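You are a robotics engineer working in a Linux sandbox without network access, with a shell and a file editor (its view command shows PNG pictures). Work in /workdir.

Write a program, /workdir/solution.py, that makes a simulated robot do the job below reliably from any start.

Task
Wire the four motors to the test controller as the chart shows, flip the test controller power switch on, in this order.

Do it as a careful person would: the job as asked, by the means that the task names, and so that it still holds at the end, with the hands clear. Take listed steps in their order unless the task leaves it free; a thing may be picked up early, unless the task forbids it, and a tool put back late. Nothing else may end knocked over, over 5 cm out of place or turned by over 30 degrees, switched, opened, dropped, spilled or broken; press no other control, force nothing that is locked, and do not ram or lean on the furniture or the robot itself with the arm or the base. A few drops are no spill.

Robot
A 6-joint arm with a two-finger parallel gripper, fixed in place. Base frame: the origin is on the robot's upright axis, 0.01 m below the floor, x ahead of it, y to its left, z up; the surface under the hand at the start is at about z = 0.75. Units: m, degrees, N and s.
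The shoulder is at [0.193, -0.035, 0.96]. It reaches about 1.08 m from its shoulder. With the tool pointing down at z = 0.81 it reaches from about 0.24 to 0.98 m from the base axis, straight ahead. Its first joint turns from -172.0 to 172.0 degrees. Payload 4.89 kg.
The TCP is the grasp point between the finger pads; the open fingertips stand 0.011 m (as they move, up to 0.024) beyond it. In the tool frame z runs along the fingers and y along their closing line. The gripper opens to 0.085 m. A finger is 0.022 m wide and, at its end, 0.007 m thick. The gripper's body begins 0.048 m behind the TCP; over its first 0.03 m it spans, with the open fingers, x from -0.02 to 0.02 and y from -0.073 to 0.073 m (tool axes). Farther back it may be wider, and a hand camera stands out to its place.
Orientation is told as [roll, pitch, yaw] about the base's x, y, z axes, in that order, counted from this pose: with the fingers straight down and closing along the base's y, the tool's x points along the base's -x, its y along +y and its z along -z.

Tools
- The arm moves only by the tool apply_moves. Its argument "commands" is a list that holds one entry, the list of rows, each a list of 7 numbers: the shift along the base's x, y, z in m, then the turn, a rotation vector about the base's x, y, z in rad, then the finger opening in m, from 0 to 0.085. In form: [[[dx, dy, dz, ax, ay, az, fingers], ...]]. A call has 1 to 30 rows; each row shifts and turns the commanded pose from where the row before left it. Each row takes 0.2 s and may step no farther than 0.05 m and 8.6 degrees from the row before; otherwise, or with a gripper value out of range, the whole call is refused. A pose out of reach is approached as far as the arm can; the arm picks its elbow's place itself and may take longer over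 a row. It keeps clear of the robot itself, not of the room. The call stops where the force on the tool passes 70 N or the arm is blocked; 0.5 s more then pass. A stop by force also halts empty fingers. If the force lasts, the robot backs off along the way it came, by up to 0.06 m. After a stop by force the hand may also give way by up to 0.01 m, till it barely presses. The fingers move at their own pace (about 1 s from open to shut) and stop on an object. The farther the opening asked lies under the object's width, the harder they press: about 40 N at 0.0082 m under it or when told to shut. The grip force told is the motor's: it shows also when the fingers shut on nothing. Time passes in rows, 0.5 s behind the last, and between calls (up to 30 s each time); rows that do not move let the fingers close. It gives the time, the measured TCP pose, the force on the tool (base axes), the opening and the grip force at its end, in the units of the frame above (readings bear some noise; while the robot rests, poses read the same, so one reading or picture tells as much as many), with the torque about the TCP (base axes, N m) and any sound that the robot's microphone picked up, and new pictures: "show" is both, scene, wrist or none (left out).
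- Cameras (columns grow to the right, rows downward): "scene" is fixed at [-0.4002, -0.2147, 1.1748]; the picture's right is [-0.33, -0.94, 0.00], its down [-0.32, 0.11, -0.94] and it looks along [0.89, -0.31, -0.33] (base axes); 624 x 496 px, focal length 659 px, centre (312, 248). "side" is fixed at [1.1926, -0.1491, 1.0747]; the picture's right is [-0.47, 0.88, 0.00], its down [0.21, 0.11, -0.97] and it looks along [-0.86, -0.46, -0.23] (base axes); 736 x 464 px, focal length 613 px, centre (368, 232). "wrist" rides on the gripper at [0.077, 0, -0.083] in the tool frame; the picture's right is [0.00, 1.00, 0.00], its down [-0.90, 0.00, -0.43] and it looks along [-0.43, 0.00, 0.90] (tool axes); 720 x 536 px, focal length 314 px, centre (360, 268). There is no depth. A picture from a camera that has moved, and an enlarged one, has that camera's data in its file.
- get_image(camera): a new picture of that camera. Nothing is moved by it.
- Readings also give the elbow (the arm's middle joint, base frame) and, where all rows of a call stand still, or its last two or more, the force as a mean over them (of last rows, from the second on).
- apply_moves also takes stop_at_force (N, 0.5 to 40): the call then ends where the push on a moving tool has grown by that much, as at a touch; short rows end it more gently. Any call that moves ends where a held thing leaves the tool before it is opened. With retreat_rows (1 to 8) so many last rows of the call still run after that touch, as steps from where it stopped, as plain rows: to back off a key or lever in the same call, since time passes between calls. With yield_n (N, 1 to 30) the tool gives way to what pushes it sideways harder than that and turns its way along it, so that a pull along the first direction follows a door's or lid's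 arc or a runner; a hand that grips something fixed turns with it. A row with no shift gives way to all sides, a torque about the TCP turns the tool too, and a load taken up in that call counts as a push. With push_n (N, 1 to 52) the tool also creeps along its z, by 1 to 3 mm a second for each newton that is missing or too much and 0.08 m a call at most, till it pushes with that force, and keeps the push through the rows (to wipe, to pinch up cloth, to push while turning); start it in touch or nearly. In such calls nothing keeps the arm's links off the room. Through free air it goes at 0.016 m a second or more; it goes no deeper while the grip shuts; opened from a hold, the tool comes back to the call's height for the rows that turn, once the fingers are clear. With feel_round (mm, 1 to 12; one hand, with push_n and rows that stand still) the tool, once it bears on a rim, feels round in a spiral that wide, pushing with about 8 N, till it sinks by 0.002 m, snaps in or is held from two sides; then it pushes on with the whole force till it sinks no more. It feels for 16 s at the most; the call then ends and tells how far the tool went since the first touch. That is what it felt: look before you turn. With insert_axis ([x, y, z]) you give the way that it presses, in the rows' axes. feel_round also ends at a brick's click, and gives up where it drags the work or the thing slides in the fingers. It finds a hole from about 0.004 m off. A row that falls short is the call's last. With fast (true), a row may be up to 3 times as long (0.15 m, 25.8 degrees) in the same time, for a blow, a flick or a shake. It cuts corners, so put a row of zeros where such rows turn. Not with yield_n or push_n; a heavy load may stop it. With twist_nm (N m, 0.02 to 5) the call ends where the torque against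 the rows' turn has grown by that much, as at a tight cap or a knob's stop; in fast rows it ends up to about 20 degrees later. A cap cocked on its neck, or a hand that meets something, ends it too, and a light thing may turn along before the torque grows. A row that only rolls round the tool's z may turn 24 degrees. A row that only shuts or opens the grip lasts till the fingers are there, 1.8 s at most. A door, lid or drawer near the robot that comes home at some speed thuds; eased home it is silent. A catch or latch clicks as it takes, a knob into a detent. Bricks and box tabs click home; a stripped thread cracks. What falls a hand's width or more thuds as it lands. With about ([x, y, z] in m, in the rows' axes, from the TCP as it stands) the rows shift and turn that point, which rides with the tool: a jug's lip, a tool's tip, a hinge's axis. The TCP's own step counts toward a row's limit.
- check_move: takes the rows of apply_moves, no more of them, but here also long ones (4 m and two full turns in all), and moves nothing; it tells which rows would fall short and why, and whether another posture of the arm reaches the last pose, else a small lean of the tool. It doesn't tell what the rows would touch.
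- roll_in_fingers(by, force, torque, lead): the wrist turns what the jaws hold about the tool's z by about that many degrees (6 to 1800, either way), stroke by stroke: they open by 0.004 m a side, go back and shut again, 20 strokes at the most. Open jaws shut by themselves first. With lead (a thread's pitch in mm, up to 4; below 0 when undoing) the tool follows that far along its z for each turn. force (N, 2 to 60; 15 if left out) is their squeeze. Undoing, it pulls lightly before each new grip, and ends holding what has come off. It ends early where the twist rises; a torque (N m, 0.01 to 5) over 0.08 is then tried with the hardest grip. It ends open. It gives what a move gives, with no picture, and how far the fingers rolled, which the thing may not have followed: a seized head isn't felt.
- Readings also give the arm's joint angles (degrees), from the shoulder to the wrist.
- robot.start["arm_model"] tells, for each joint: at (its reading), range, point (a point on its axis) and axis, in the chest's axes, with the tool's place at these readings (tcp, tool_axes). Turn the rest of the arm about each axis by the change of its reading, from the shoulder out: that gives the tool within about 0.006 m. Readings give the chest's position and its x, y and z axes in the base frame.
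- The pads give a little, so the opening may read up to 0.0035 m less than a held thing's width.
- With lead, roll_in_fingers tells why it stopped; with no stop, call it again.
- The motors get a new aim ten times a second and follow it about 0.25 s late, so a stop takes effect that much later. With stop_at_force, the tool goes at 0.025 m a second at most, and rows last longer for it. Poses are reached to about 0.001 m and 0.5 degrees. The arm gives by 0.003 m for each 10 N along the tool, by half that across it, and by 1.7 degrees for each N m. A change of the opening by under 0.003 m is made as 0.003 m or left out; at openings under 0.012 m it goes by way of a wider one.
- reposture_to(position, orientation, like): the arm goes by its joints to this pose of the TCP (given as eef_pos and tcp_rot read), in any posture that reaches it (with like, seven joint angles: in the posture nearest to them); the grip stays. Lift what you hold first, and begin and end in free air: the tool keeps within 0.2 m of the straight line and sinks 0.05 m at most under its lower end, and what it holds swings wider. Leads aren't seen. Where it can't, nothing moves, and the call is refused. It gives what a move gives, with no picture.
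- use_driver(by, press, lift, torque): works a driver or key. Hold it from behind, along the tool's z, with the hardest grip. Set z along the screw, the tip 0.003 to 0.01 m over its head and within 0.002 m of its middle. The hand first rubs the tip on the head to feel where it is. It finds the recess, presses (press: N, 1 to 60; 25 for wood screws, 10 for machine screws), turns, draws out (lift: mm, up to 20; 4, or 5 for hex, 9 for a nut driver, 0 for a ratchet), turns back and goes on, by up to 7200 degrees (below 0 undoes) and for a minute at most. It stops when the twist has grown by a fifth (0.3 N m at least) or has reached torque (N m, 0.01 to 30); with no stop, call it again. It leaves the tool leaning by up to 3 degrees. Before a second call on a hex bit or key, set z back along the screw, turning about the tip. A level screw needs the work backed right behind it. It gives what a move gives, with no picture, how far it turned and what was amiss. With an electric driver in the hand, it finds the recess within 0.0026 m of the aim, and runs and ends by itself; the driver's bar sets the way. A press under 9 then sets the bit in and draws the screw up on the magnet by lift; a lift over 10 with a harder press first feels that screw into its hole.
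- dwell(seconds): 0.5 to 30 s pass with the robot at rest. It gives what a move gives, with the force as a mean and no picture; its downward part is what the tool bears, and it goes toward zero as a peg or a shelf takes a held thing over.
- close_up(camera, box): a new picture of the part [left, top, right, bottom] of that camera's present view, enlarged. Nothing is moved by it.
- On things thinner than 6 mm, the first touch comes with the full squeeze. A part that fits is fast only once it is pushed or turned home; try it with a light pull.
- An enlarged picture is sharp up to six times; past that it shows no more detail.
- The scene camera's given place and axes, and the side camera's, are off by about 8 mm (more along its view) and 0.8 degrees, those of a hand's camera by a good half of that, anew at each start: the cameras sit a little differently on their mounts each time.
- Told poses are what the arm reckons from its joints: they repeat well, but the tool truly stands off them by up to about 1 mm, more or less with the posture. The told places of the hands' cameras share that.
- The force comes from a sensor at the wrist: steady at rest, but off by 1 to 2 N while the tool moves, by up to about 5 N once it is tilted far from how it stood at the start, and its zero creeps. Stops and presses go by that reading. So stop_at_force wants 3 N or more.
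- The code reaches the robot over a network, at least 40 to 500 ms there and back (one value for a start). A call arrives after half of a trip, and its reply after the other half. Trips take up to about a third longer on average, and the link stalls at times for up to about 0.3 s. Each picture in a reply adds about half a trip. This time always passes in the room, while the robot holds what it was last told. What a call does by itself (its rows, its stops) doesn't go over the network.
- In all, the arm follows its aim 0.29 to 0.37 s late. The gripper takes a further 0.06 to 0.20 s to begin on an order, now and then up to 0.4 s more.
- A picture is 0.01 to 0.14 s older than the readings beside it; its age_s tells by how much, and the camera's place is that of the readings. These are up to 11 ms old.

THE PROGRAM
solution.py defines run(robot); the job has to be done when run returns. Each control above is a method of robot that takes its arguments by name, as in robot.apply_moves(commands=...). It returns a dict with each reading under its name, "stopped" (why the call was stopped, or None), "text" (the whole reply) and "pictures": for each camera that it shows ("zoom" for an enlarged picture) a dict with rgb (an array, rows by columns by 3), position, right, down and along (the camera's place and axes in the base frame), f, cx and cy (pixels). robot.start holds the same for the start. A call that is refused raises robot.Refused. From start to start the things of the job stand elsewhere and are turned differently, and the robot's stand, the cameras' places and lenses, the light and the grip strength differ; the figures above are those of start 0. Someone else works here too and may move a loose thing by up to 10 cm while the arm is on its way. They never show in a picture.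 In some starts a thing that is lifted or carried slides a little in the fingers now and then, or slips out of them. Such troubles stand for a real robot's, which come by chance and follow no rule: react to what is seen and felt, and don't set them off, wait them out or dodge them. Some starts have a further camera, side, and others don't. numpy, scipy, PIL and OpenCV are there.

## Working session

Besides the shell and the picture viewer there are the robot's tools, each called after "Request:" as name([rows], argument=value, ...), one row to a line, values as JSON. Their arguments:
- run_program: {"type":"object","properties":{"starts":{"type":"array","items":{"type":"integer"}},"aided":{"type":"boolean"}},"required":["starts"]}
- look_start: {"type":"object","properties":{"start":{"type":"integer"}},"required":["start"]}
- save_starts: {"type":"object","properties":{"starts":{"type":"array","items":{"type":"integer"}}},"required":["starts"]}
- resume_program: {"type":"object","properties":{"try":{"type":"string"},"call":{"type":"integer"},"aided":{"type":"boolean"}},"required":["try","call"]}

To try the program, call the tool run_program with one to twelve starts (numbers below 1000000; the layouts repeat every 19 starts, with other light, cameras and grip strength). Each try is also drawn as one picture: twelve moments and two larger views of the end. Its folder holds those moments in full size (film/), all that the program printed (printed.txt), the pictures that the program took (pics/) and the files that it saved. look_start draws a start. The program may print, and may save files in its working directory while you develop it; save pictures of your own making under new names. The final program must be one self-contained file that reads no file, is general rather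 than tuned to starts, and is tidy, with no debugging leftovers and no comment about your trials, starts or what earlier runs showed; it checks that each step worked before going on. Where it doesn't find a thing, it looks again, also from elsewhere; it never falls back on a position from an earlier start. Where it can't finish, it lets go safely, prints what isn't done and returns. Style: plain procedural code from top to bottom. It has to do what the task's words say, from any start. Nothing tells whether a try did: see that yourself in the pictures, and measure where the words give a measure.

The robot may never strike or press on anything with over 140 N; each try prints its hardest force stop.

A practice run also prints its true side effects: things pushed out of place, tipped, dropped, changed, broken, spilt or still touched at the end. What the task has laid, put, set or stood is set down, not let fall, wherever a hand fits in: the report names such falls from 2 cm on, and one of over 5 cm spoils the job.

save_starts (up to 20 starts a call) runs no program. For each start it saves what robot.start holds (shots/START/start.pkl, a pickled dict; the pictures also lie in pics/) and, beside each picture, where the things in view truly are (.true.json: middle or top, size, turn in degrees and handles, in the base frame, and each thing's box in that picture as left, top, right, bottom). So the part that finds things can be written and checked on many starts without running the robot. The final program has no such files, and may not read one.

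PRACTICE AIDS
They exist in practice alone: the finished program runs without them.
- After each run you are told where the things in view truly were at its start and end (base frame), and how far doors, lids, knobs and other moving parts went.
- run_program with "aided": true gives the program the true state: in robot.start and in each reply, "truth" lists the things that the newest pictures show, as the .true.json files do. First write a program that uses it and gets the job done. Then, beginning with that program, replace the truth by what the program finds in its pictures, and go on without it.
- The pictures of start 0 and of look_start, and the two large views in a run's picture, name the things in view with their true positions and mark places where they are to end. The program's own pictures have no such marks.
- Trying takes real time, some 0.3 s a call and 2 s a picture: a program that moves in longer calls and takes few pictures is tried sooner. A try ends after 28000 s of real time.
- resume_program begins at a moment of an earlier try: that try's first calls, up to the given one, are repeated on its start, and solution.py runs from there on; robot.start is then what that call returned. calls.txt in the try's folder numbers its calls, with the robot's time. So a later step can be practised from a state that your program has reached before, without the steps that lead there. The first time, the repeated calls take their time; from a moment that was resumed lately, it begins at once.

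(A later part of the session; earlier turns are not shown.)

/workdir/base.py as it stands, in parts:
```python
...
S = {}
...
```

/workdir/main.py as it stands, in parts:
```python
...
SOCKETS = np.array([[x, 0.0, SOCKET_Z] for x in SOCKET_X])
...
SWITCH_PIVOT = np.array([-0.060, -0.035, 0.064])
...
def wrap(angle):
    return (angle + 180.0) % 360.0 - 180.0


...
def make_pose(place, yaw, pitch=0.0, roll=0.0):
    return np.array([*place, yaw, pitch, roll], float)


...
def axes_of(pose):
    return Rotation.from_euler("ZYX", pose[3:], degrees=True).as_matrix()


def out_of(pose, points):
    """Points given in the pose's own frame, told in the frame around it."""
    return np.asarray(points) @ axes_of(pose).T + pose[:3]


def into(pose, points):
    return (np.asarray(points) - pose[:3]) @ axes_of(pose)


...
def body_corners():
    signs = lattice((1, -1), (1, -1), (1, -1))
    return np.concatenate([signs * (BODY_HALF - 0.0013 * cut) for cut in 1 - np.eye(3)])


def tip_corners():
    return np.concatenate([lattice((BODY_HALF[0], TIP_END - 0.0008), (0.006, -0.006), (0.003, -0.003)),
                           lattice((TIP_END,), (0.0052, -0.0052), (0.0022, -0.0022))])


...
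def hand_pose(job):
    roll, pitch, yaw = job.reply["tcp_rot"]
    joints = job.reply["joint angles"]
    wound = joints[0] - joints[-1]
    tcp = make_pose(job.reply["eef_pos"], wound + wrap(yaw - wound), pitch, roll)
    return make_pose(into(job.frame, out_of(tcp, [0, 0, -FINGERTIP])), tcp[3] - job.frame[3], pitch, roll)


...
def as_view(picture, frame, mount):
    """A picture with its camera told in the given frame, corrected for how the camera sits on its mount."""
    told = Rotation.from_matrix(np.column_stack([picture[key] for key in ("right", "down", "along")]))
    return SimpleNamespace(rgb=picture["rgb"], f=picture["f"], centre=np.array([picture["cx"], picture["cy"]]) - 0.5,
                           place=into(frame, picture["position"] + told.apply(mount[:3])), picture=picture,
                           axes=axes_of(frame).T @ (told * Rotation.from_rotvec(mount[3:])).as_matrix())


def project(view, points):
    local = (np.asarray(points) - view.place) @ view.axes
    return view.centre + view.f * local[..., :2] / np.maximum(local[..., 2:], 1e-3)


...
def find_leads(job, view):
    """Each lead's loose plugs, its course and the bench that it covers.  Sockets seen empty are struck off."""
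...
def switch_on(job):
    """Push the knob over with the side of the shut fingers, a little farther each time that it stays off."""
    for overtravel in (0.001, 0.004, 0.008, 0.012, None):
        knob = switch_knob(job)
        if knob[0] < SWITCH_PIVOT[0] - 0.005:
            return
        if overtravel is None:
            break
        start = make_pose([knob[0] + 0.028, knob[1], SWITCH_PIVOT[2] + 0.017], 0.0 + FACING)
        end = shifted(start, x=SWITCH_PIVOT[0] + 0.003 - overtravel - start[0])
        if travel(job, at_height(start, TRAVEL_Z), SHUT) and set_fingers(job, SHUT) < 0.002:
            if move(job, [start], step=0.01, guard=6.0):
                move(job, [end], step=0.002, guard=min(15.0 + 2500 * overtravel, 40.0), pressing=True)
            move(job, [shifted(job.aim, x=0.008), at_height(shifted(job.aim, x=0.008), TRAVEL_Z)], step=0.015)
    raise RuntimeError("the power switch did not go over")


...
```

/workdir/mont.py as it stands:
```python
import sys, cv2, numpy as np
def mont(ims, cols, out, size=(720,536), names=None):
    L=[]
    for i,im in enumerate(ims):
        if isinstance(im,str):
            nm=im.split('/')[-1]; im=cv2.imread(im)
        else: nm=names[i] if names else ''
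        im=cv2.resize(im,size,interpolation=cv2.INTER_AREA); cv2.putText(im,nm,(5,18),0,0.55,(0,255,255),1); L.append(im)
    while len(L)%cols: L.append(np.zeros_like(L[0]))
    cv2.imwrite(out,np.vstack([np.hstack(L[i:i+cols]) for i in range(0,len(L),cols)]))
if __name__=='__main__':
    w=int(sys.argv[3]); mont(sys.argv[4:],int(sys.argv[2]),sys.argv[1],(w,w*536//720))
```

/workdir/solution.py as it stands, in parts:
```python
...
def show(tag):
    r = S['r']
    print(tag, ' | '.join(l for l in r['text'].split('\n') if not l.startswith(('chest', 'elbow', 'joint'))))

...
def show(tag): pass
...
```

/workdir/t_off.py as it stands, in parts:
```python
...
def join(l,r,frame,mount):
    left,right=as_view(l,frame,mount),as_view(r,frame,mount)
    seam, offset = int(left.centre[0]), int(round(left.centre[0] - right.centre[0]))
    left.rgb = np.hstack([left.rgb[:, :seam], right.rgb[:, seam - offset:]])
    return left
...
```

View /workdir/tmp/m.png

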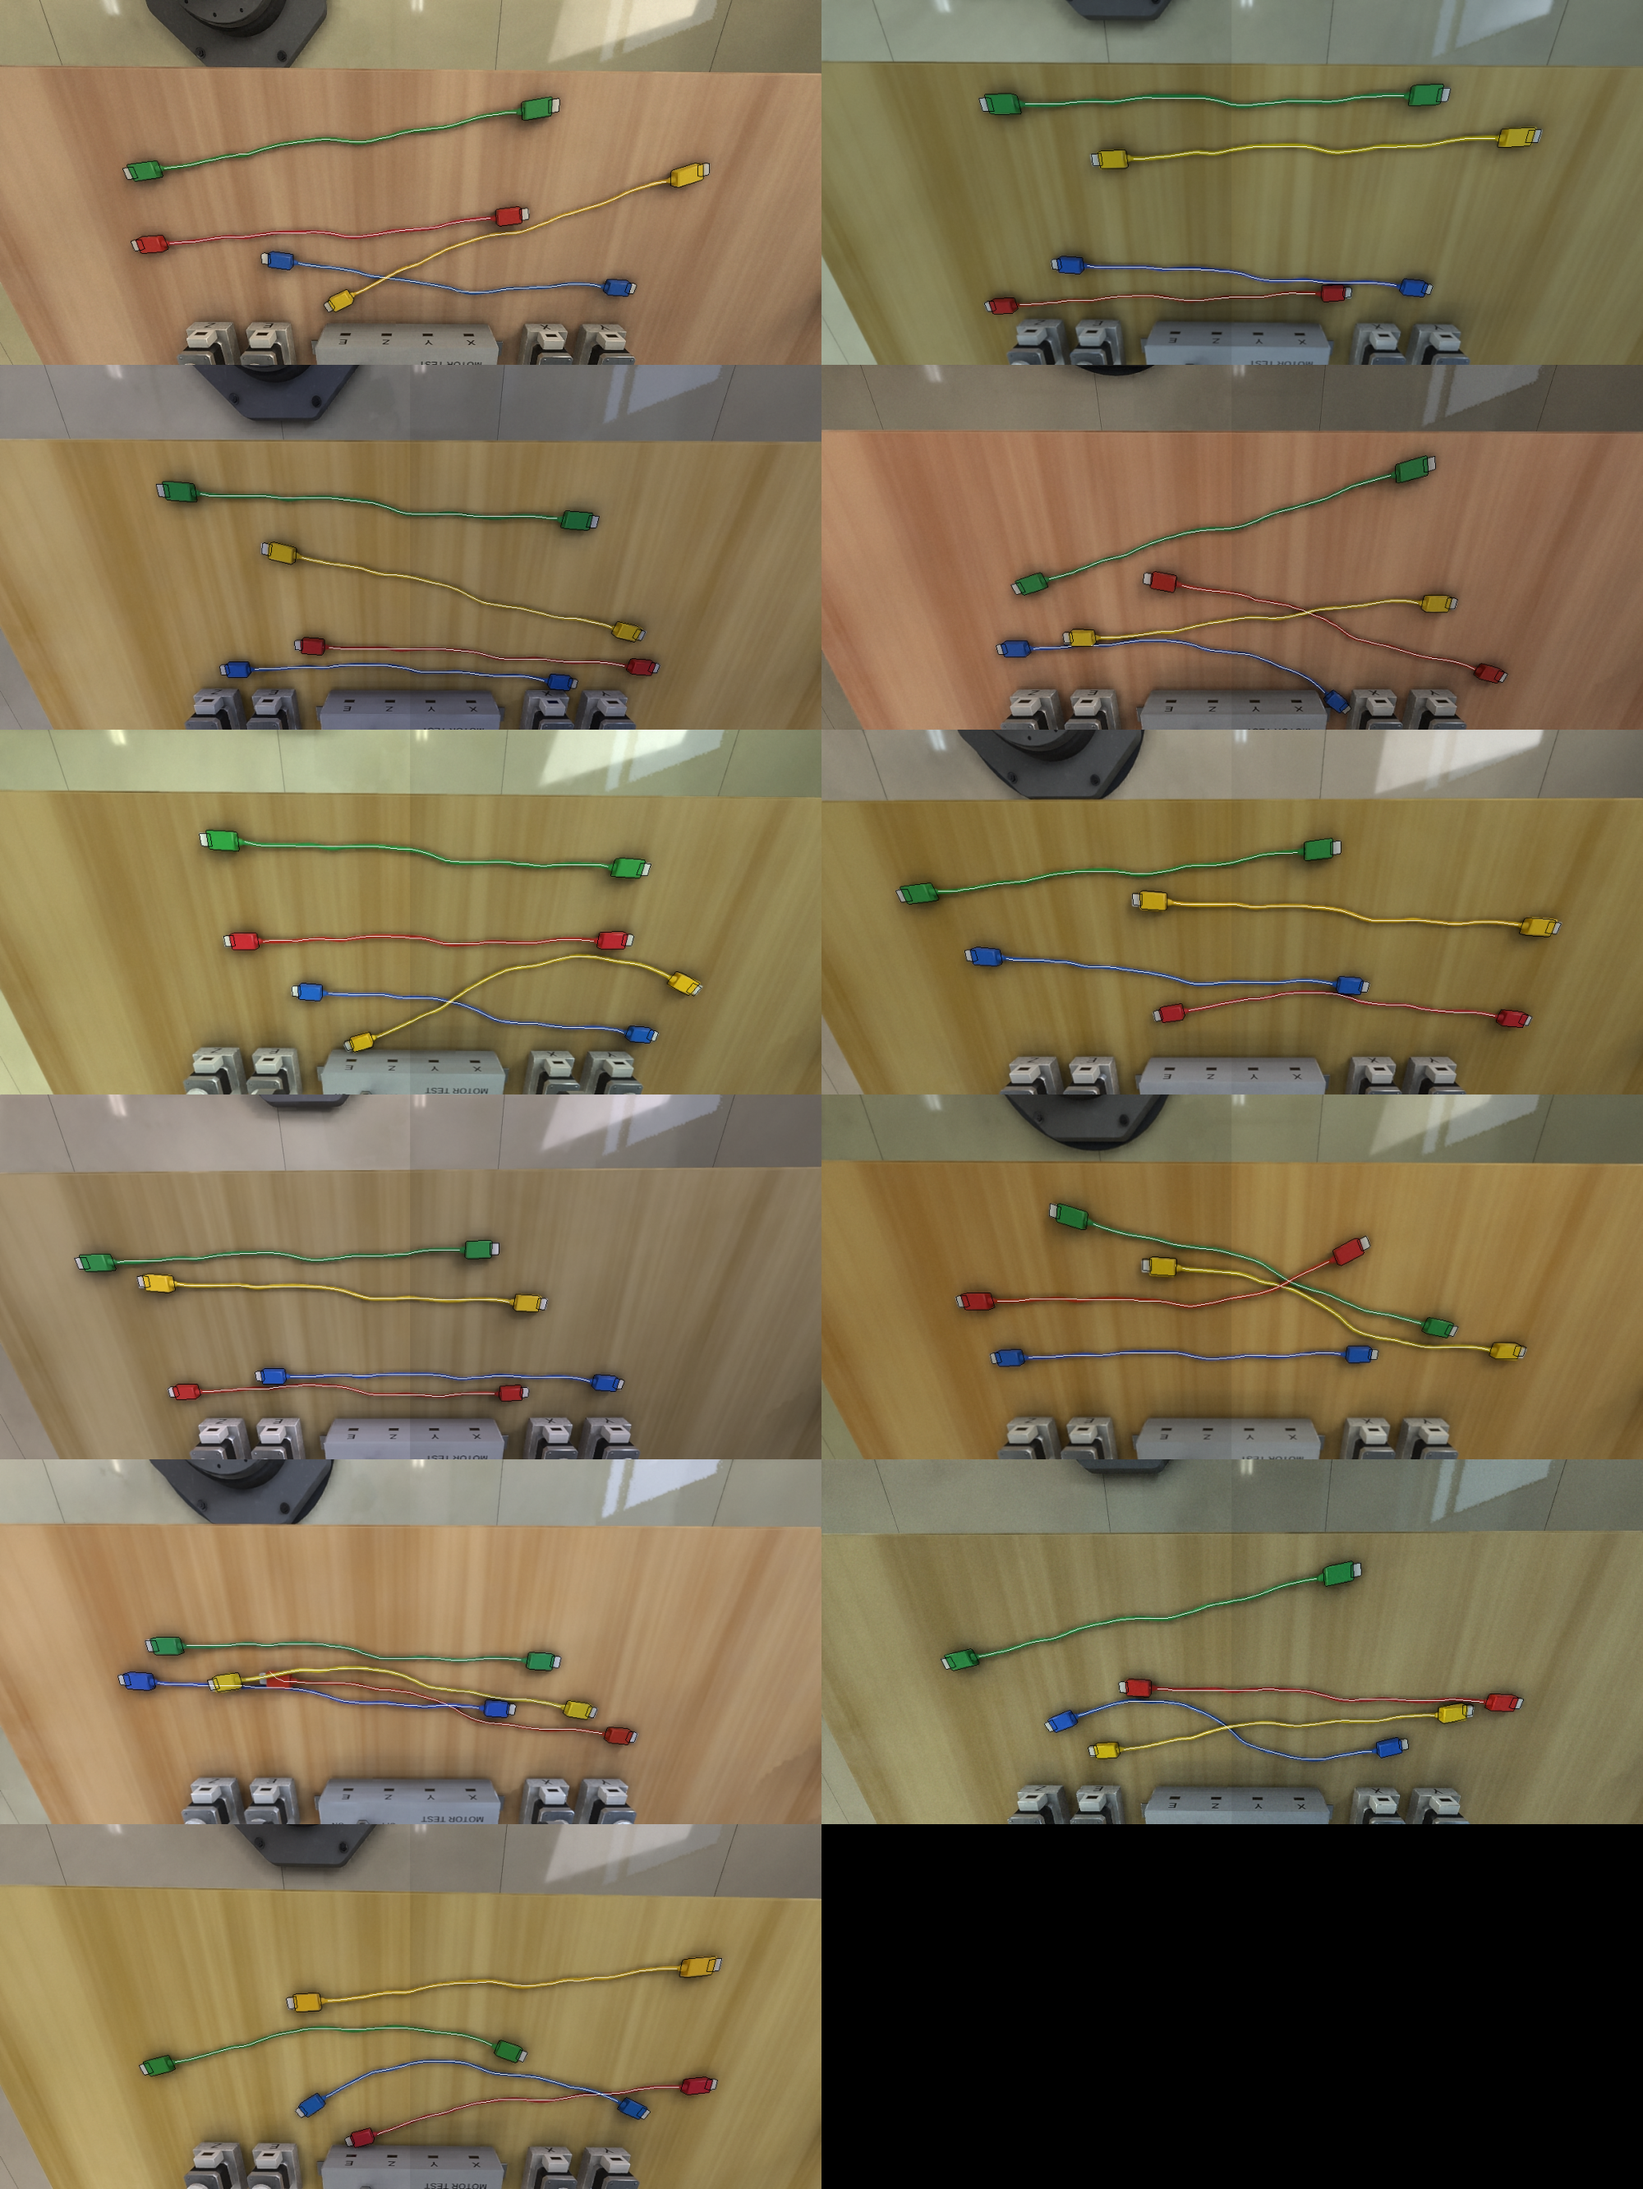

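```bash
cd /workdir && cat > tail.py <<'E'


# ======== development logging ========
import pickle as _pk, sys as _sys, time as _time, traceback as _tb
np.set_printoptions(precision=4, suppress=True, linewidth=200)
_LOG, _TXT, _N = [], open("log.txt", "w"), [0]
def _say(*a):
    print(*a, file=_TXT); _TXT.flush()
def _mm(p):
    return "None" if p is None else "[" + " ".join(f"{v*1000:.1f}" for v in p[:3]) + " | " + " ".join(f"{v:.1f}" for v in p[3:]) + "]"
class _Spy:
    def __init__(s, robot):
        s._r, s.start, s.Refused = robot, robot.start, robot.Refused
    def __getattr__(s, name):
        fn = getattr(s._r, name)
        def call(**kw):
            f, names, job = _sys._getframe(1), [], None
            while f is not None:
                if f.f_code.co_name in globals() and not f.f_code.co_name.startswith("_"):
                    names.append(f.f_code.co_name)
                job = job or f.f_locals.get("job")
                f = f.f_back
            names = [n for n in names if n not in ("move", "snapshot", "run", "wire_motors", "advance")]
            _N[0] += 1
            r = fn(**kw)
            where = "<".join(names[:3])
            if name == "apply_moves":
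                h = hand_pose(SimpleNamespace(reply=r, frame=job.frame))
                F = np.array(r["force"]) @ axes_of(job.frame)
                _say(_N[0], f"t{r['time']}", where, len(kw["commands"][0]), _mm(h), "F", F.round(1), "o", round(r["opening"] * 1000, 1),
                     r["stopped"] or "", r.get("heard") or "", "SHORT" if "out of reach" in r["text"] else "")
            elif name == "check_move":
                if "fall short" in r["text"]: _say(_N[0], where, "check: short")
            else:
                _say(_N[0], where, name)
            e = {k: v for k, v in r.items() if k != "pictures"}
            e["pictures"] = {c: {k: v for k, v in p.items() if k != "rgb"} for c, p in (r.get("pictures") or {}).items()}
            _LOG.append(dict(n=_N[0], name=name, where=names, kw=kw, reply=e,
                             job={k: (set(v) if isinstance(v, set) else list(v) if isinstance(v, list) else v) for k, v in vars(job).items() if k not in ("robot", "reply")},
                             last={k: v for k, v in job.reply.items() if k not in ("pictures", "arm_model")}))
            return r
        return call
def _trace(name, show):
    fn = globals()[name]
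    def _wrapped(*a, **k):
        try:
            out = fn(*a, **k)
        except RuntimeError as e:
            _say("   !!", name, e); raise
        _say("   ==", name, show(out, *a)); return out
    globals()[name] = _wrapped
def _enter(name, show):
    fn = globals()[name]
    def _wrapped(*a, **k):
        _say("##", name, show(*a))
        try:
            return fn(*a, **k)
        except RuntimeError as e:
            _say("## !!", name, e); raise
    globals()[name] = _wrapped
_trace("held_plug", lambda o, j, v, c, e: _mm(o) + " expected " + _mm(e))
_trace("socket_mouth", lambda o, v, s: ((o - SOCKETS[s]) * 1000).round(1))
_trace("tip_depth", lambda o, *a: round(o * 1000, 1))
_trace("seat_gap", lambda o, j, v, m, s: (s, o if o is None else round(o * 1000, 1)))
_trace("chart_colours", lambda o, *a: o)
_trace("calibrate", lambda o, j: (o, j.frame, j.mount * 1000))
_trace("switch_knob", lambda o, j: (o - SWITCH_PIVOT) * 1000)
_trace("find_leads", lambda o, j, v: "; ".join(f"{c} {l.seated} n{len(l.path)} " + " ".join(_mm(p[:4]) + "C" * cv for p, cv in zip(l.plugs, l.covered)) for c, l in o.items()))
_enter("plug_in", lambda j, ls, l, p, s: f"{l.colour} {_mm(p)} -> {s}")
_enter("draw_lead", lambda j, ls, l, p, g, goal: f"{l.colour} plug {_mm(p)} grasp {_mm(g)} goal {_mm(goal)}")
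_enter("lay_flat", lambda *a: "")
_enter("press_again", lambda j, s, g: (s, g))
_run = run
def run(robot):
    try:
        _run(_Spy(robot))
    except Exception:
        _say(_tb.format_exc()); print(_tb.format_exc())
    finally:
        _pk.dump(_LOG, open("log.pkl", "wb"))
E
cat > dev.sh <<'E'
#!/bin/sh
cd /workdir && cat main.py tail.py > solution.py && python3 -m py_compile solution.py && (python3 -m pyflakes main.py 2>/dev/null; true)
E
chmod +x dev.sh; sed -i 's/0.0 + FACING/FACING/' main.py; ./dev.sh
```

```text
(no output)
```

Request:
run_program(starts=[0], aided=true)

```text
start 0: the program ran to its end; ended at 398 s after 230 calls; force stops 0; side effects: none; picture: runs/009_start0/film.png
truly, at the start (base frame, m): red lead middle [0.364, -0.605, 0.753]; red plug middle [0.586, -0.631, 0.757], turned -97.0 degrees; red plug middle [0.143, -0.566, 0.757], turned 86.0 degrees; green lead middle [0.499, -0.447, 0.754]; green plug middle [0.722, -0.421, 0.757], turned -84.0 degrees; green plug middle [0.277, -0.485, 0.757], turned 102.0 degrees; blue lead middle [0.479, -0.564, 0.753]; blue plug middle [0.701, -0.525, 0.757], turned -80.0 degrees; blue plug middle [0.265, -0.63, 0.757], turned 116.0 degrees; yellow lead middle [0.353, -0.458, 0.753]; yellow plug middle [0.573, -0.465, 0.757], turned -78.0 degrees; yellow plug middle [0.131, -0.442, 0.757], turned 92.0 degrees; test controller power switch middle [0.387, -0.722, 0.832], turned to -22.0 degrees (shut -22.0, open 22.0)
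truly, at the end (base frame, m): red lead middle [0.499, -0.637, 0.761]; red plug middle [0.61, -0.626, 0.759], turned -95.0 degrees; red plug middle [0.517, -0.668, 0.784], turned -176.0 degrees; green lead middle [0.575, -0.568, 0.763]; green plug middle [0.706, -0.654, 0.784], turned -176.0 degrees; green plug middle [0.463, -0.672, 0.784], turned -175.0 degrees; blue lead middle [0.279, -0.581, 0.764]; blue plug middle [0.41, -0.676, 0.784], turned -176.0 degrees; blue plug middle [0.167, -0.694, 0.784], turned -176.0 degrees; yellow lead middle [0.369, -0.625, 0.778]; yellow plug middle [0.356, -0.68, 0.784], turned -176.0 degrees; yellow plug middle [0.247, -0.688, 0.784], turned -176.0 degrees; test controller power switch middle [0.387, -0.722, 0.832], turned to -22.0 degrees (shut -22.0, open 22.0)
truly, parts that move: test controller power switch turns from -22 (shut) to 22 (open) degrees: -22 at the start, -22 to -22 on the way, -22 at the end
Not done: not every plug could be brought home. 7 of 8 plugs are in; the power is not switched on.
```

```bash
cd /workdir; cut -c1-230 runs/009_start0/log.txt | sed -n '1,90p'; echo ...; grep -n '##' runs/009_start0/log.txt; tail -8 runs/009_start0/log.txt
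```

```text
2 t6.0 travel<find_equipment 15 [470.3 -506.2 983.3 | -83.0 -22.0 0.0] F [-0.3  0.1 -0.6] o 85.1   
3 wide_view<find_equipment close_up
4 wide_view<find_equipment close_up
6 t9.6 travel<calibrate<find_equipment 5 [-0.0 110.0 138.9 | -90.1 -30.0 0.1] F [-0.4  0.5 -0.4] o 85.1   
7 calibrate<find_equipment get_image
9 t13.2 travel<calibrate<find_equipment 8 [-153.8 75.8 179.3 | -55.0 -15.0 0.2] F [ 0.3 -0.2 -0.7] o 85.1   
10 calibrate<find_equipment get_image
12 t16.9 travel<calibrate<find_equipment 8 [-129.8 30.7 152.5 | -89.9 -0.2 0.0] F [-0.1 -0.1 -0.5] o 85.1   
13 calibrate<find_equipment get_image
15 t19.8 travel<calibrate<find_equipment 5 [0.5 35.8 130.7 | -90.0 -7.7 0.0] F [-0.2  0.  -0.3] o 85.1   
16 calibrate<find_equipment get_image
18 t22.8 travel<calibrate<find_equipment 5 [129.9 30.5 152.6 | -90.0 0.0 0.0] F [-0.2 -0.1  0.1] o 85.1   
19 calibrate<find_equipment get_image
21 t26.4 travel<calibrate<find_equipment 8 [153.5 75.8 179.3 | -125.1 -15.0 0.1] F [ 0.3 -0.1 -0.6] o 85.1   
22 calibrate<find_equipment get_image
   == calibrate (True, array([ 0.4368, -0.6835,  0.7506,  4.3264,  0.    ,  0.    ]), array([-2.3234,  1.778 , -0.6322, -0.3578, -0.8292, -0.418 ]))
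24 t30.2 travel<measure_wood 8 [-0.5 160.1 335.1 | -89.9 0.0 0.0] F [ 0.7 -0.6 -0.2] o 85.1   
25 measure_wood get_image
27 t33.1 travel<read_chart 5 [50.2 40.1 310.1 | -89.8 -24.9 -0.2] F [-0.2  0.1 -1.4] o 85.1   
28 wide_view<read_chart close_up
29 wide_view<read_chart close_up
   == chart_colours ['blue', 'yellow', 'yellow', 'blue', 'green', 'red', 'red', 'green']
31 t36.3 travel<read_chart 4 [-50.0 39.5 309.9 | -89.8 -25.0 -0.1] F [-0.1  0.3 -0.5] o 85.1   
32 wide_view<read_chart close_up
33 wide_view<read_chart close_up
   == chart_colours ['blue', 'yellow', 'yellow', 'blue', 'green', 'red', 'red', 'green']
35 t39.8 travel<survey 5 [-0.0 159.5 335.1 | -89.9 -0.3 -0.1] F [-0.1 -0.1  0. ] o 85.1   
36 wide_view<survey close_up
37 wide_view<survey close_up
   == find_leads red [] n41 [-279.4 138.0 7.0 | 171.1] [147.5 41.6 7.0 | -10.3]; green [] n41 [299.6 239.9 7.0 | 2.2] [-139.8 209.5 7.0 | 187.3]; blue [] n41 [-162.6 67.3 7.0 | 201.9] [270.4 136.4 7.0 | 5.8]; yellow [] n41 [147.3 
## plug_in red [-279.4 138.0 7.0 | 171.1 0.0 0.0] -> 5
39 t45.7 travel<pick_plug<plug_in 14 [-277.2 137.5 115.0 | -188.9 -5.9 0.1] F [ 0.4 -0.1 -1. ] o 27.5   
40 t47.7 travel<pick_plug<plug_in 5 [-277.4 137.6 49.6 | -188.8 -5.9 0.2] F [ 0.3  0.2 -0.3] o 27.5   
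41 close_view<pick_plug<plug_in close_up
42 t49.7 pick_plug<plug_in 2 [-277.8 138.1 27.1 | -188.8 -6.0 0.2] F [ 0.9  0.1 -0.3] o 27.5   
43 t51.9 pick_plug<plug_in 6 [-277.9 138.3 4.6 | -188.4 -6.0 0.1] F [ 0.6 -0.2  0. ] o 27.5   
44 t53.8 set_fingers<pick_plug<plug_in 2 [-277.9 138.5 4.8 | -188.3 -6.0 0.1] F [ 0.7 -0.1 -0.2] o 18.0   
46 t71.0 carry<plug_in 16 [80.6 110.4 35.5 | -89.9 -4.8 -0.3] F [ 0.1 -0.2  0. ] o 18.0   
47 close_view<plug_in close_up
   == held_plug [2.4 -0.5 2.7 | -0.2 5.9 0.0] expected [2.3 -0.0 2.7 | 0.0 5.0 0.0]
48 t75.7 insert<plug_in 5 [81.3 40.0 31.1 | -89.9 -5.8 -0.2] F [ 0.3  0.1 -0.1] o 18.0   
49 close_view<insert<plug_in close_up
   == held_plug [2.4 -0.5 2.6 | -0.2 5.9 0.0] expected [2.4 -0.5 2.7 | -0.2 5.9 0.0]
   == socket_mouth [0.  0.  0.1]
50 t78.0 insert<plug_in 3 [81.6 28.6 31.5 | -89.9 -6.0 0.2] F [ 0.5  0.5 -0.5] o 18.0   
51 t80.2 insert<plug_in 6 [81.6 21.7 31.7 | -90.0 -5.7 0.1] F [-1.6  7.9  1.3] o 18.0   
   == tip_depth 3.5
52 t82.5 press_home<insert<plug_in 6 [81.7 16.0 31.7 | -89.8 -5.4 0.0] F [-2.  17.1  2.6] o 18.0  snap 
53 t83.9 press_home<insert<plug_in 2 [81.7 15.9 31.6 | -89.9 -5.8 0.2] F [0.8 3.8 0.4] o 18.0   
54 t85.8 set_fingers<leave_socket<insert 2 [81.7 15.7 31.5 | -89.9 -5.8 0.2] F [ 0.4  0.1 -0.7] o 27.5   
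55 t88.1 leave_socket<insert<plug_in 6 [82.0 23.4 115.0 | -89.9 -5.8 0.2] F [ 0.5 -0.5 -0.7] o 28.1   
57 t91.1 travel<survey 8 [-0.2 159.8 334.9 | -89.9 -0.2 0.0] F [ 0.7 -0.4  0. ] o 85.1   
58 wide_view<survey close_up
59 wide_view<survey close_up
   == find_leads red [5] n9 [172.5 41.0 7.0 | 26.5]; green [] n41 [299.5 240.0 7.0 | 1.9] [-139.9 209.5 7.0 | 187.2]; blue [] n41 [-163.1 65.7 7.0 | 196.2] [271.2 136.8 7.0 | 5.6]; yellow [] n41 [-281.3 262.7 7.0 | 182.8] [147.1 2
## plug_in blue [-163.1 65.7 7.0 | 196.2 0.0 0.0] -> 0
61 t96.1 travel<pick_plug<plug_in 10 [-161.3 65.8 115.3 | -164.1 -6.0 -0.1] F [ 0.2  0.4 -0.1] o 27.5   
62 t98.2 travel<pick_plug<plug_in 5 [-160.8 66.0 49.8 | -163.6 -6.1 -0.2] F [0.4 0.2 0.2] o 27.5   
63 close_view<pick_plug<plug_in close_up
64 t100.2 pick_plug<plug_in 2 [-161.6 67.4 27.0 | -164.1 -6.1 -0.2] F [0.1 0.4 0. ] o 27.5   
65 t102.4 pick_plug<plug_in 6 [-161.7 67.4 5.0 | -164.1 -6.1 -0.2] F [ 0.5 -0.2  0.3] o 27.5   
66 t104.2 set_fingers<pick_plug<plug_in 2 [-161.7 67.5 5.1 | -164.6 -6.1 -0.2] F [0.3 0.3 0.8] o 18.0   
68 t112.5 carry<plug_in 14 [-270.1 109.6 36.6 | -90.3 -5.3 0.2] F [ 0.8 -0.3 -0.6] o 18.0   
69 close_view<plug_in close_up
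   == held_plug [1.6 -0.0 2.1 | -0.3 6.1 0.0] expected [2.1 0.0 1.8 | 0.0 5.1 0.0]
70 t117.2 insert<plug_in 5 [-270.0 39.0 31.9 | -90.0 -6.0 0.1] F [ 0.2 -0.4 -0.4] o 18.0   
71 close_view<insert<plug_in close_up
   == held_plug [2.0 -0.2 2.0 | -0.3 6.1 0.0] expected [1.6 -0.0 2.1 | -0.3 6.1 0.0]
   == socket_mouth [-0.1  0.  -0.2]
72 t119.5 insert<plug_in 3 [-269.4 29.0 31.8 | -90.0 -6.0 0.1] F [ 0.1  0.4 -0.7] o 18.0   
73 t121.7 insert<plug_in 6 [-269.9 22.3 32.1 | -90.0 -5.6 0.1] F [-0.1 10.8  4.9] o 18.0   
   == tip_depth 2.5
74 t124.0 press_home<insert<plug_in 6 [-269.8 15.7 32.2 | -90.0 -5.2 0.0] F [-0.7 19.2  5.4] o 18.0  snap 
75 t125.5 press_home<insert<plug_in 2 [-269.7 15.6 32.0 | -90.0 -5.9 0.1] F [1.1 3.5 3.2] o 18.0   
76 t127.7 set_fingers<leave_socket<insert 2 [-269.7 15.5 32.0 | -90.0 -6.0 0.1] F [ 0.4  0.1 -0.7] o 27.5   
77 t129.9 leave_socket<insert<plug_in 6 [-270.3 23.2 114.5 | -90.0 -6.0 0.1] F [ 0.2 -0.7 -0.9] o 28.1   
79 t133.5 travel<survey 11 [-0.0 160.6 334.8 | -90.1 0.0 -0.2] F [ 0.2 -0.5 -0.4] o 85.1   
80 wide_view<survey close_up
81 wide_view<survey close_up
   == find_leads red [5] n9 [172.5 41.0 7.0 | 26.8]; green [] n41 [-140.0 209.5 7.0 | 186.8] [299.6 239.9 7.0 | 2.9]; blue [0] n43 [109.0 95.7 7.0 | -6.0]C; yellow [] n41 [147.6 206.4 7.0 | 12.3] [-281.5 262.6 7.0 | 182.7]
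## draw_lead blue plug [109.0 95.7 7.0 | -6.0 0.0 0.0] grasp [-1.1 107.4 1.0 | -8.8 0.0 0.0] goal [-141.1 107.4 5.0 | -8.8 0.0 0.0]
83 t138.8 travel<draw_lead 11 [-0.9 106.9 115.0 | -8.7 -0.1 0.3] F [ 0.4  0.3 -0.1] o 15.1   
84 t140.9 travel<draw_lead 5 [-1.1 107.5 50.0 | -8.8 0.1 -0.1] F [ 0.   0.2 -0.1] o 15.1   
85 close_view<draw_lead close_up
86 t142.9 draw_lead 2 [-0.7 107.8 25.4 | -8.8 0.1 -0.1] F [-0.1 -0.2  0. ] o 15.1   
87 t144.8 draw_lead 1 [-0.6 108.6 6.5 | -8.8 0.1 -0.1] F [-0.1 -0.3  0.1] o 15.1   
88 t147.7 draw_lead 9 [-0.8 108.2 0.3 | -8.8 0.1 -0.1] F [ 0.2 -0.   0.7] o 15.1 stopped in row 9: the force on the tool changed by as much as was asked; the commanded pose now lies on the row's line, as far along as the tool got 
89 t148.9 draw_lead 1 [-1.7 108.6 0.1 | -8.8 0.1 -0.1] F [-0.  -0.3 -0.1] o 15.1   
90 t150.8 set_fingers<draw_lead 2 [-1.6 108.8 0.1 | -8.8 0.0 0.4] F [ 0.2 -0.7  0.1] o 2.9   
92 t159.0 draw_lead 10 [-141.5 107.6 4.6 | -8.8 0.0 0.4] F [ 0.1 -0.1 -0.1] o 2.9   
...
31:## plug_in red [-279.4 138.0 7.0 | 171.1 0.0 0.0] -> 5
56:## plug_in blue [-163.1 65.7 7.0 | 196.2 0.0 0.0] -> 0
81:## draw_lead blue plug [109.0 95.7 7.0 | -6.0 0.0 0.0] grasp [-1.1 107.4 1.0 | -8.8 0.0 0.0] goal [-141.1 107.4 5.0 | -8.8 0.0 0.0]
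97:## plug_in blue [-47.1 82.8 7.0 | -59.4 0.0 0.0] -> 3
122:## plug_in yellow [-281.2 262.4 7.0 | 183.7 0.0 0.0] -> 1
147:## plug_in yellow [150.6 204.6 7.0 | 355.9 0.0 0.0] -> 2
172:## plug_in green [254.1 239.8 7.0 | -0.5 0.0 0.0] -> 7
197:## plug_in green [-107.3 188.5 7.0 | 161.1 0.0 0.0] -> 4
223 wide_view<survey close_up
224 wide_view<survey close_up
   == find_leads red [5] n8 [173.4 40.5 7.0 | 24.9]; green [4, 7] n42 ; blue [0, 3] n44 ; yellow [1, 2] n17 
226 t394.6 travel<survey 2 [0.0 159.8 335.4 | -90.1 -0.3 0.0] F [-0.2 -0.3 -0.3] o 85.1   
227 wide_view<survey close_up
228 wide_view<survey close_up
   == find_leads red [5] n8 [173.3 41.0 7.0 | 25.5]; green [4, 7] n42 ; blue [0, 3] n44 ; yellow [1, 2] n17 
230 t397.7 travel 2 [0.0 159.8 335.4 | -90.1 -0.3 0.0] F [0.  0.1 0.3] o 85.1   
```

```bash
cd /workdir && cat > rl.py <<'E'
import pickle,sys,glob,json,time
from main import *
import main
from mont import mont
np.set_printoptions(precision=4,suppress=True,linewidth=200)
def load(run): return {e['n']:e for e in pickle.load(open(f'runs/{run}/log.pkl','rb'))}
def job_at(L,n):
    j=SimpleNamespace(**L[n]['job']);j.reply=L[n]['last'];j.seated=set(j.seated);return j
def view_at(run,L,n):
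    (c,p),=L[n]['reply']['pictures'].items();p=dict(p);p['rgb']=cv2.imread(f'runs/{run}/pics/{n:03d}_{c}.png')[...,::-1].copy()
    return as_view(p,L[n]['job']['frame'],L[n]['job']['mount'])
def wide_at(run,L,n):
    left,right=view_at(run,L,n),view_at(run,L,n+1)
    seam, offset = int(left.centre[0]), int(round(left.centre[0] - right.centre[0]))
    left.rgb = np.hstack([left.rgb[:, :seam], right.rgb[:, seam - offset:]]);return left
def surveys(L): return [n for n,e in L.items() if e['name']=='close_up' and 'survey' in e['where']][::2]
def draw(view,leads):
    im=view.rgb[...,::-1].copy()
    for L in leads.values():
        cv2.polylines(im,[project(view,L.path).round().astype(np.int32)],False,(255,255,255),1)
        for p,c in zip(L.plugs,L.covered): outline(im,view,p,(255,0,255) if c else (0,0,0))
    return im
def outline(im,view,p,col=(255,255,255)):
    for cs in (body_corners(),tip_corners()):
        cv2.polylines(im,[cv2.convexHull((project(view,out_of(p,cs))*8).round().astype(np.int32))],True,col,1,cv2.LINE_AA,3)
def true_plugs(e,colour=None):
    fr=e['job']['frame'];out=[]
    for t in e['reply'].get('truth') or []:
        if t['name'].endswith('plug') and (colour is None or t['name'].startswith(colour)):
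            p=make_pose(into(fr,t['centre']),wrap(t['yaw']+90-fr[3]),t.get('tilt',90)-90);p[:3]=out_of(p,[-0.0045,0,0]);out.append(p)
    return out
if __name__=='__main__':
    run=sys.argv[1];L=load(run);S=surveys(L)
    if len(sys.argv)>2: S=[n for n in S if int(sys.argv[2])<=n<=int(sys.argv[3])]
    ims=[];names=[];last=None
    for n in S[:12]:
        v=wide_at(run,L,n);im=draw(v,find_leads(job_at(L,n),v))[60:,130:-130];ims.append(im);names.append(str(n))
    mont(ims,min(3,len(ims)),'tmp/m.png',(660,660*ims[0].shape[0]//ims[0].shape[1]),names)
E
python3 rl.py 009_start0 0 215
```

```text
[ WARN:0@0.550] global loadsave.cpp:275 findDecoder imread_('runs/009_start0/pics/036_zoom.png'): can't open/read file: check file path/integrity
Traceback (most recent call last):
  File "/workdir/rl.py", line 37, in <module>
    v=wide_at(run,L,n);im=draw(v,find_leads(job_at(L,n),v))[60:,130:-130];ims.append(im);names.append(str(n))
  File "/workdir/rl.py", line 13, in wide_at
    left,right=view_at(run,L,n),view_at(run,L,n+1)
               ~~~~~~~^^^^^^^^^
  File "/workdir/rl.py", line 10, in view_at
    (c,p),=L[n]['reply']['pictures'].items();p=dict(p);p['rgb']=cv2.imread(f'runs/{run}/pics/{n:03d}_{c}.png')[...,::-1].copy()
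                                                                ~~~~~~~~~~~~~~~~~~~~~~~~~~~~~~~~~~~~~~~~~~~~~~^^^^^^^^^^
TypeError: 'NoneType' object is not subscriptable
```

View /workdir/tmp/m.png

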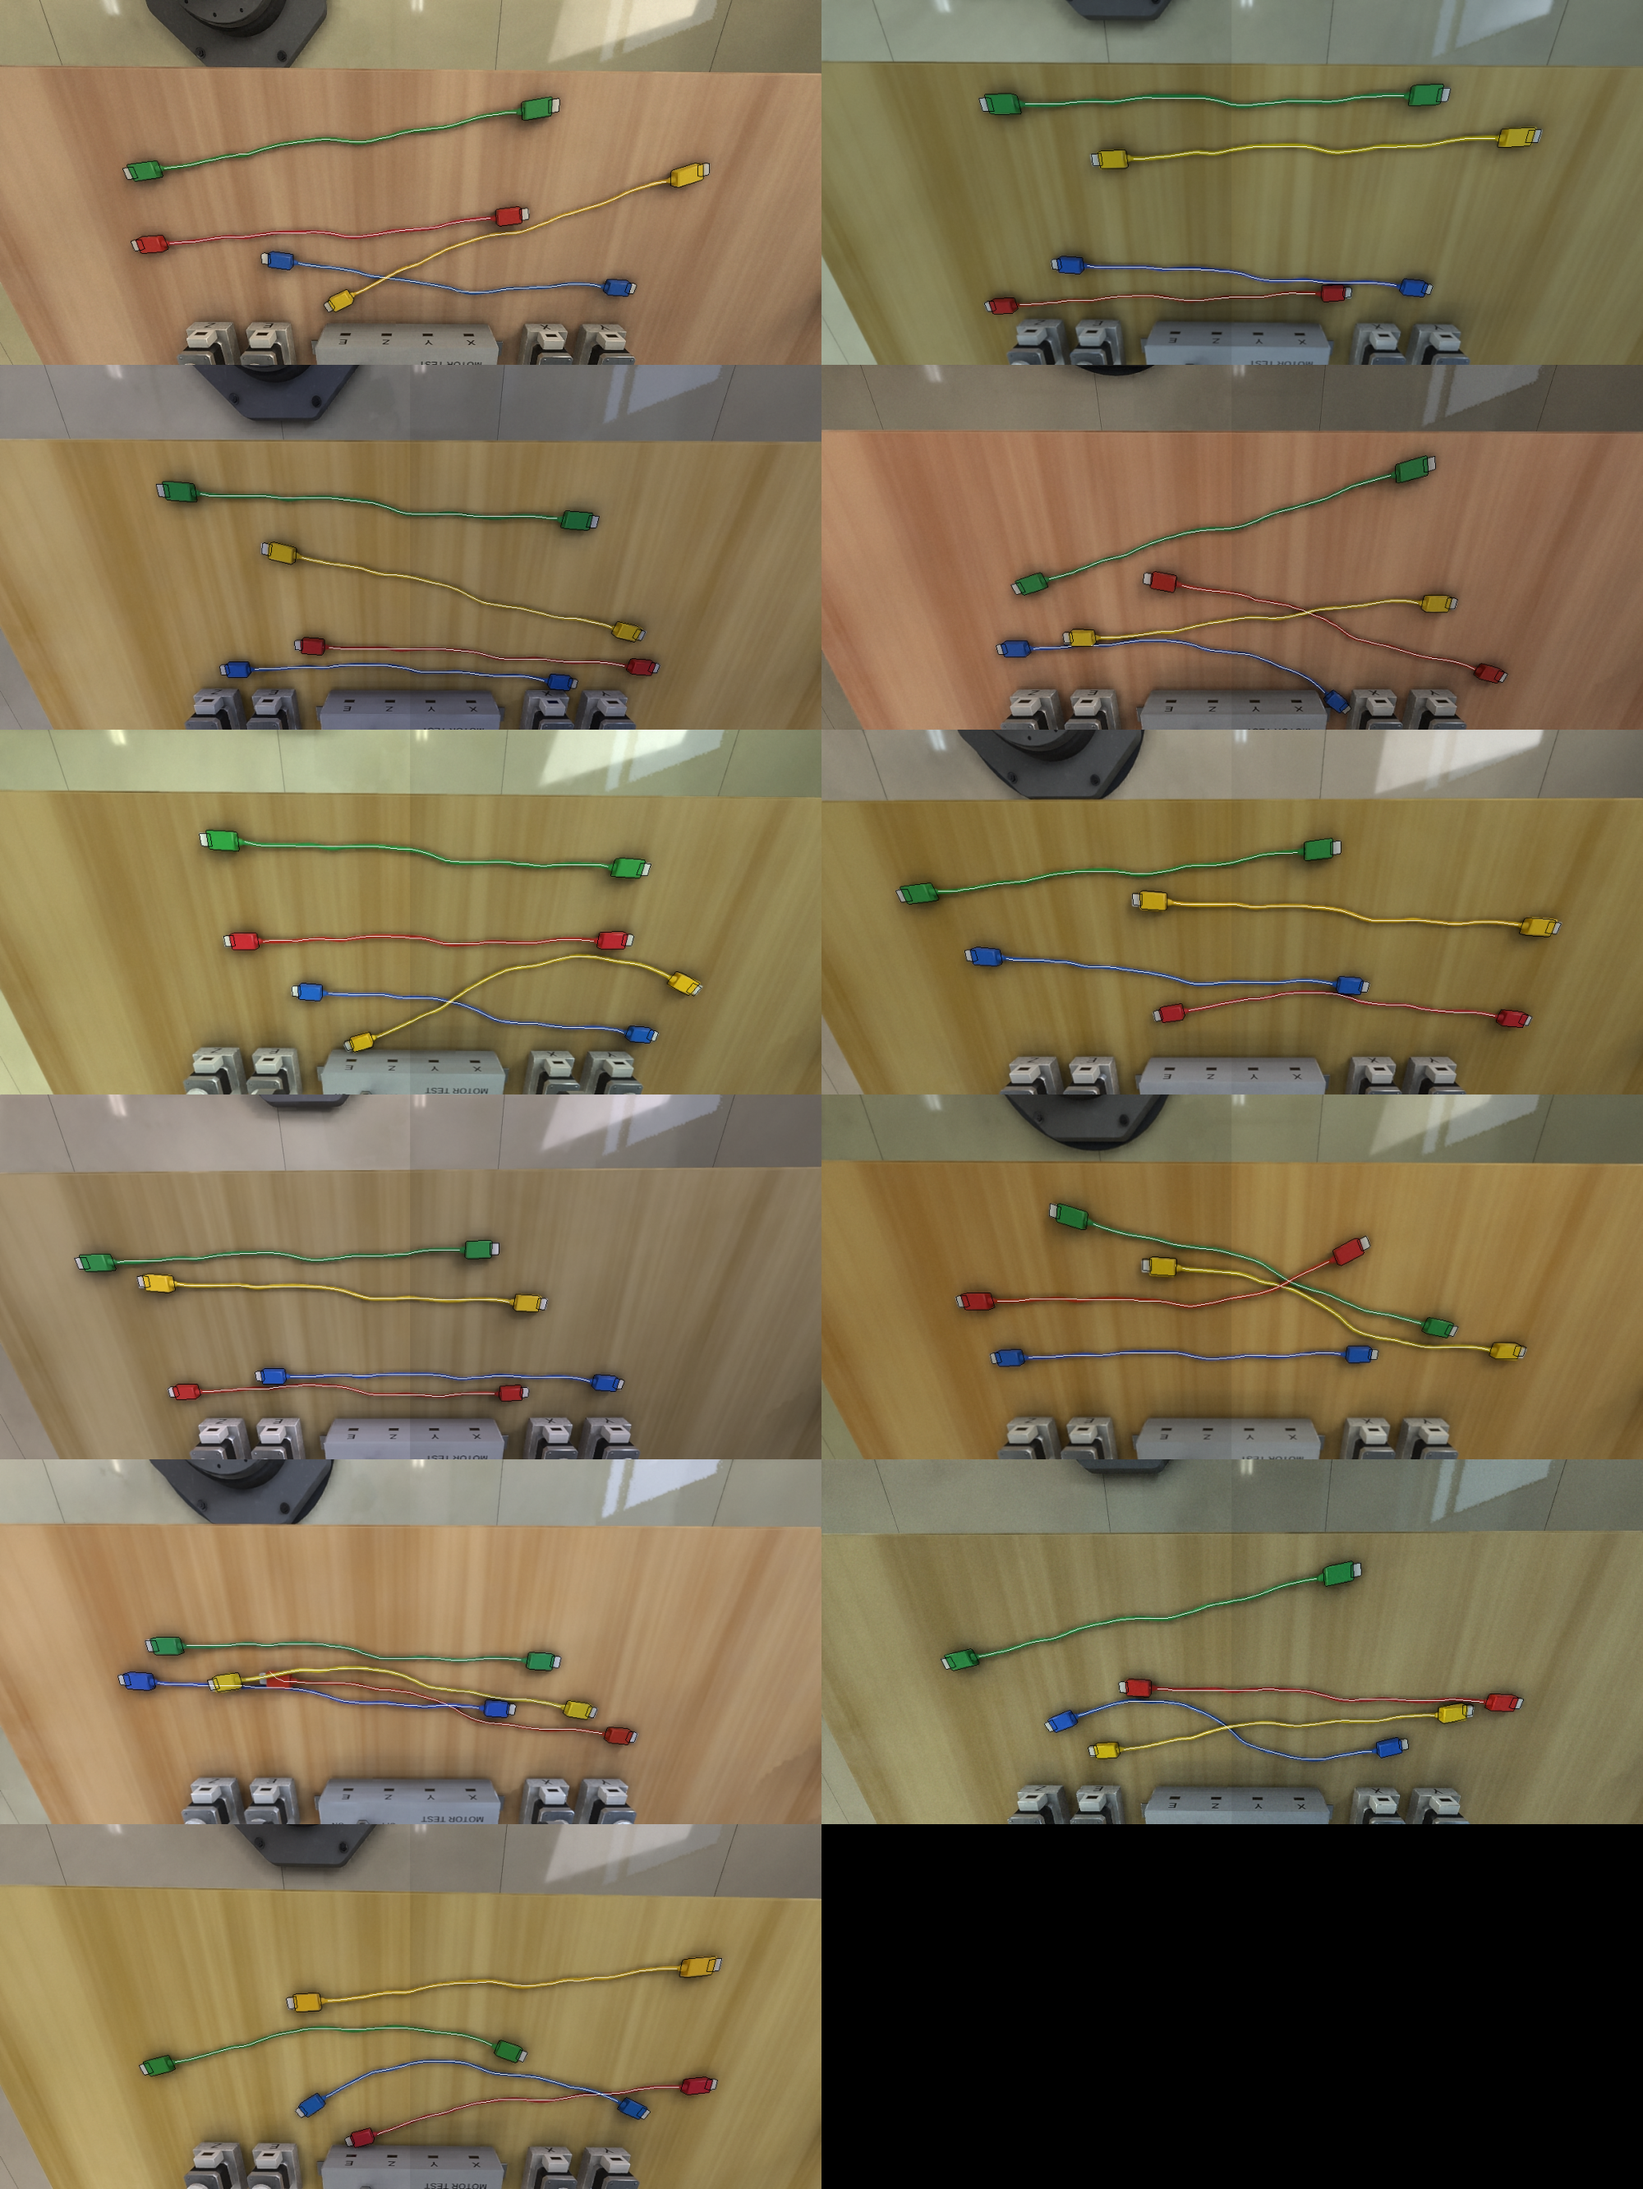

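```bash
cd /workdir && rm tmp/m.png; ls runs/009_start0/pics/*.png | xargs -n1 basename | tr '\n' ' '; python3 - <<'E'
import pickle
L=pickle.load(open('/workdir/runs/009_start0/log.pkl','rb'))
print([e['n'] for e in L if e['reply']['pictures']])
E
sed -n 1,8p runs/009_start0/calls.txt; du -sh runs/009_start0; df -h /workdir | tail -1
```

```text
000_scene.png 000_side.png 000_wrist.png 004_zoom.png 005_zoom.png 008_wrist.png 012_wrist.png 015_wrist.png 019_wrist.png 022_wrist.png 026_wrist.png 029_wrist.png 033_zoom.png 034_zoom.png 037_zoom.png 038_zoom.png 042_zoom.png 043_zoom.png 048_zoom.png 056_zoom.png 058_zoom.png 070_zoom.png 071_zoom.png 076_zoom.png 084_zoom.png 086_zoom.png 097_zoom.png 098_zoom.png 103_zoom.png 118_zoom.png 119_zoom.png 124_zoom.png 131_zoom.png 134_zoom.png 144_zoom.png 145_zoom.png 150_zoom.png 157_zoom.png 159_zoom.png 169_zoom.png 170_zoom.png 175_zoom.png 182_zoom.png 184_zoom.png 194_zoom.png 195_zoom.png 199_zoom.png 206_zoom.png 208_zoom.png 218_zoom.png 219_zoom.png 224_zoom.png 230_zoom.png 233_zoom.png 242_zoom.png 243_zoom.png 246_zoom.png 247_zoom.png 251_zoom.png 252_zoom.png 255_zoom.png 256_zoom.png 259_zoom.png 260_zoom.png 263_zoom.png 264_zoom.png [3, 4, 7, 10, 13, 16, 19, 22, 25, 28, 29, 32, 33, 36, 37, 41, 47, 49, 58, 59, 63, 69, 71, 80, 81, 85, 97, 98, 102, 108, 110, 119, 120, 124, 130, 132, 141, 142, 146, 152, 154, 163, 164, 168, 174, 176, 185, 186, 190, 196, 198, 207, 208, 211, 212, 215, 216, 219, 220, 223, 224, 227, 228]
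1 1.9 s check_move
2 6.0 s apply_moves
3 6.4 s close_up
4 6.9 s close_up
5 7.6 s check_move
6 9.6 s apply_moves
7 10.0 s get_image
8 10.6 s check_move
30M	runs/009_start0
/dev/vda        252G  2.0G   80G   3% /
```

```bash
cd /workdir && python3 - <<'E'
s=open('rl.py').read()
s=s.replace("""def load(run): return {e['n']:e for e in pickle.load(open(f'runs/{run}/log.pkl','rb'))}""","""def load(run):
    L={e['n']:e for e in pickle.load(open(f'runs/{run}/log.pkl','rb'))}
    files=sorted(glob.glob(f'runs/{run}/pics/*.png'),key=lambda f:int(f.split('/')[-1].split('_')[0]))
    ns=[n for n,e in L.items() if e['reply']['pictures']]
    for n,f in zip(ns,files[len(files)-len(ns):]): L[n]['file']=f
    return L""").replace("cv2.imread(f'runs/{run}/pics/{n:03d}_{c}.png')","cv2.imread(L[n]['file'])")
open('rl.py','w').write(s)
E
python3 rl.py 009_start0 0 210
```

```text
(no output)
```

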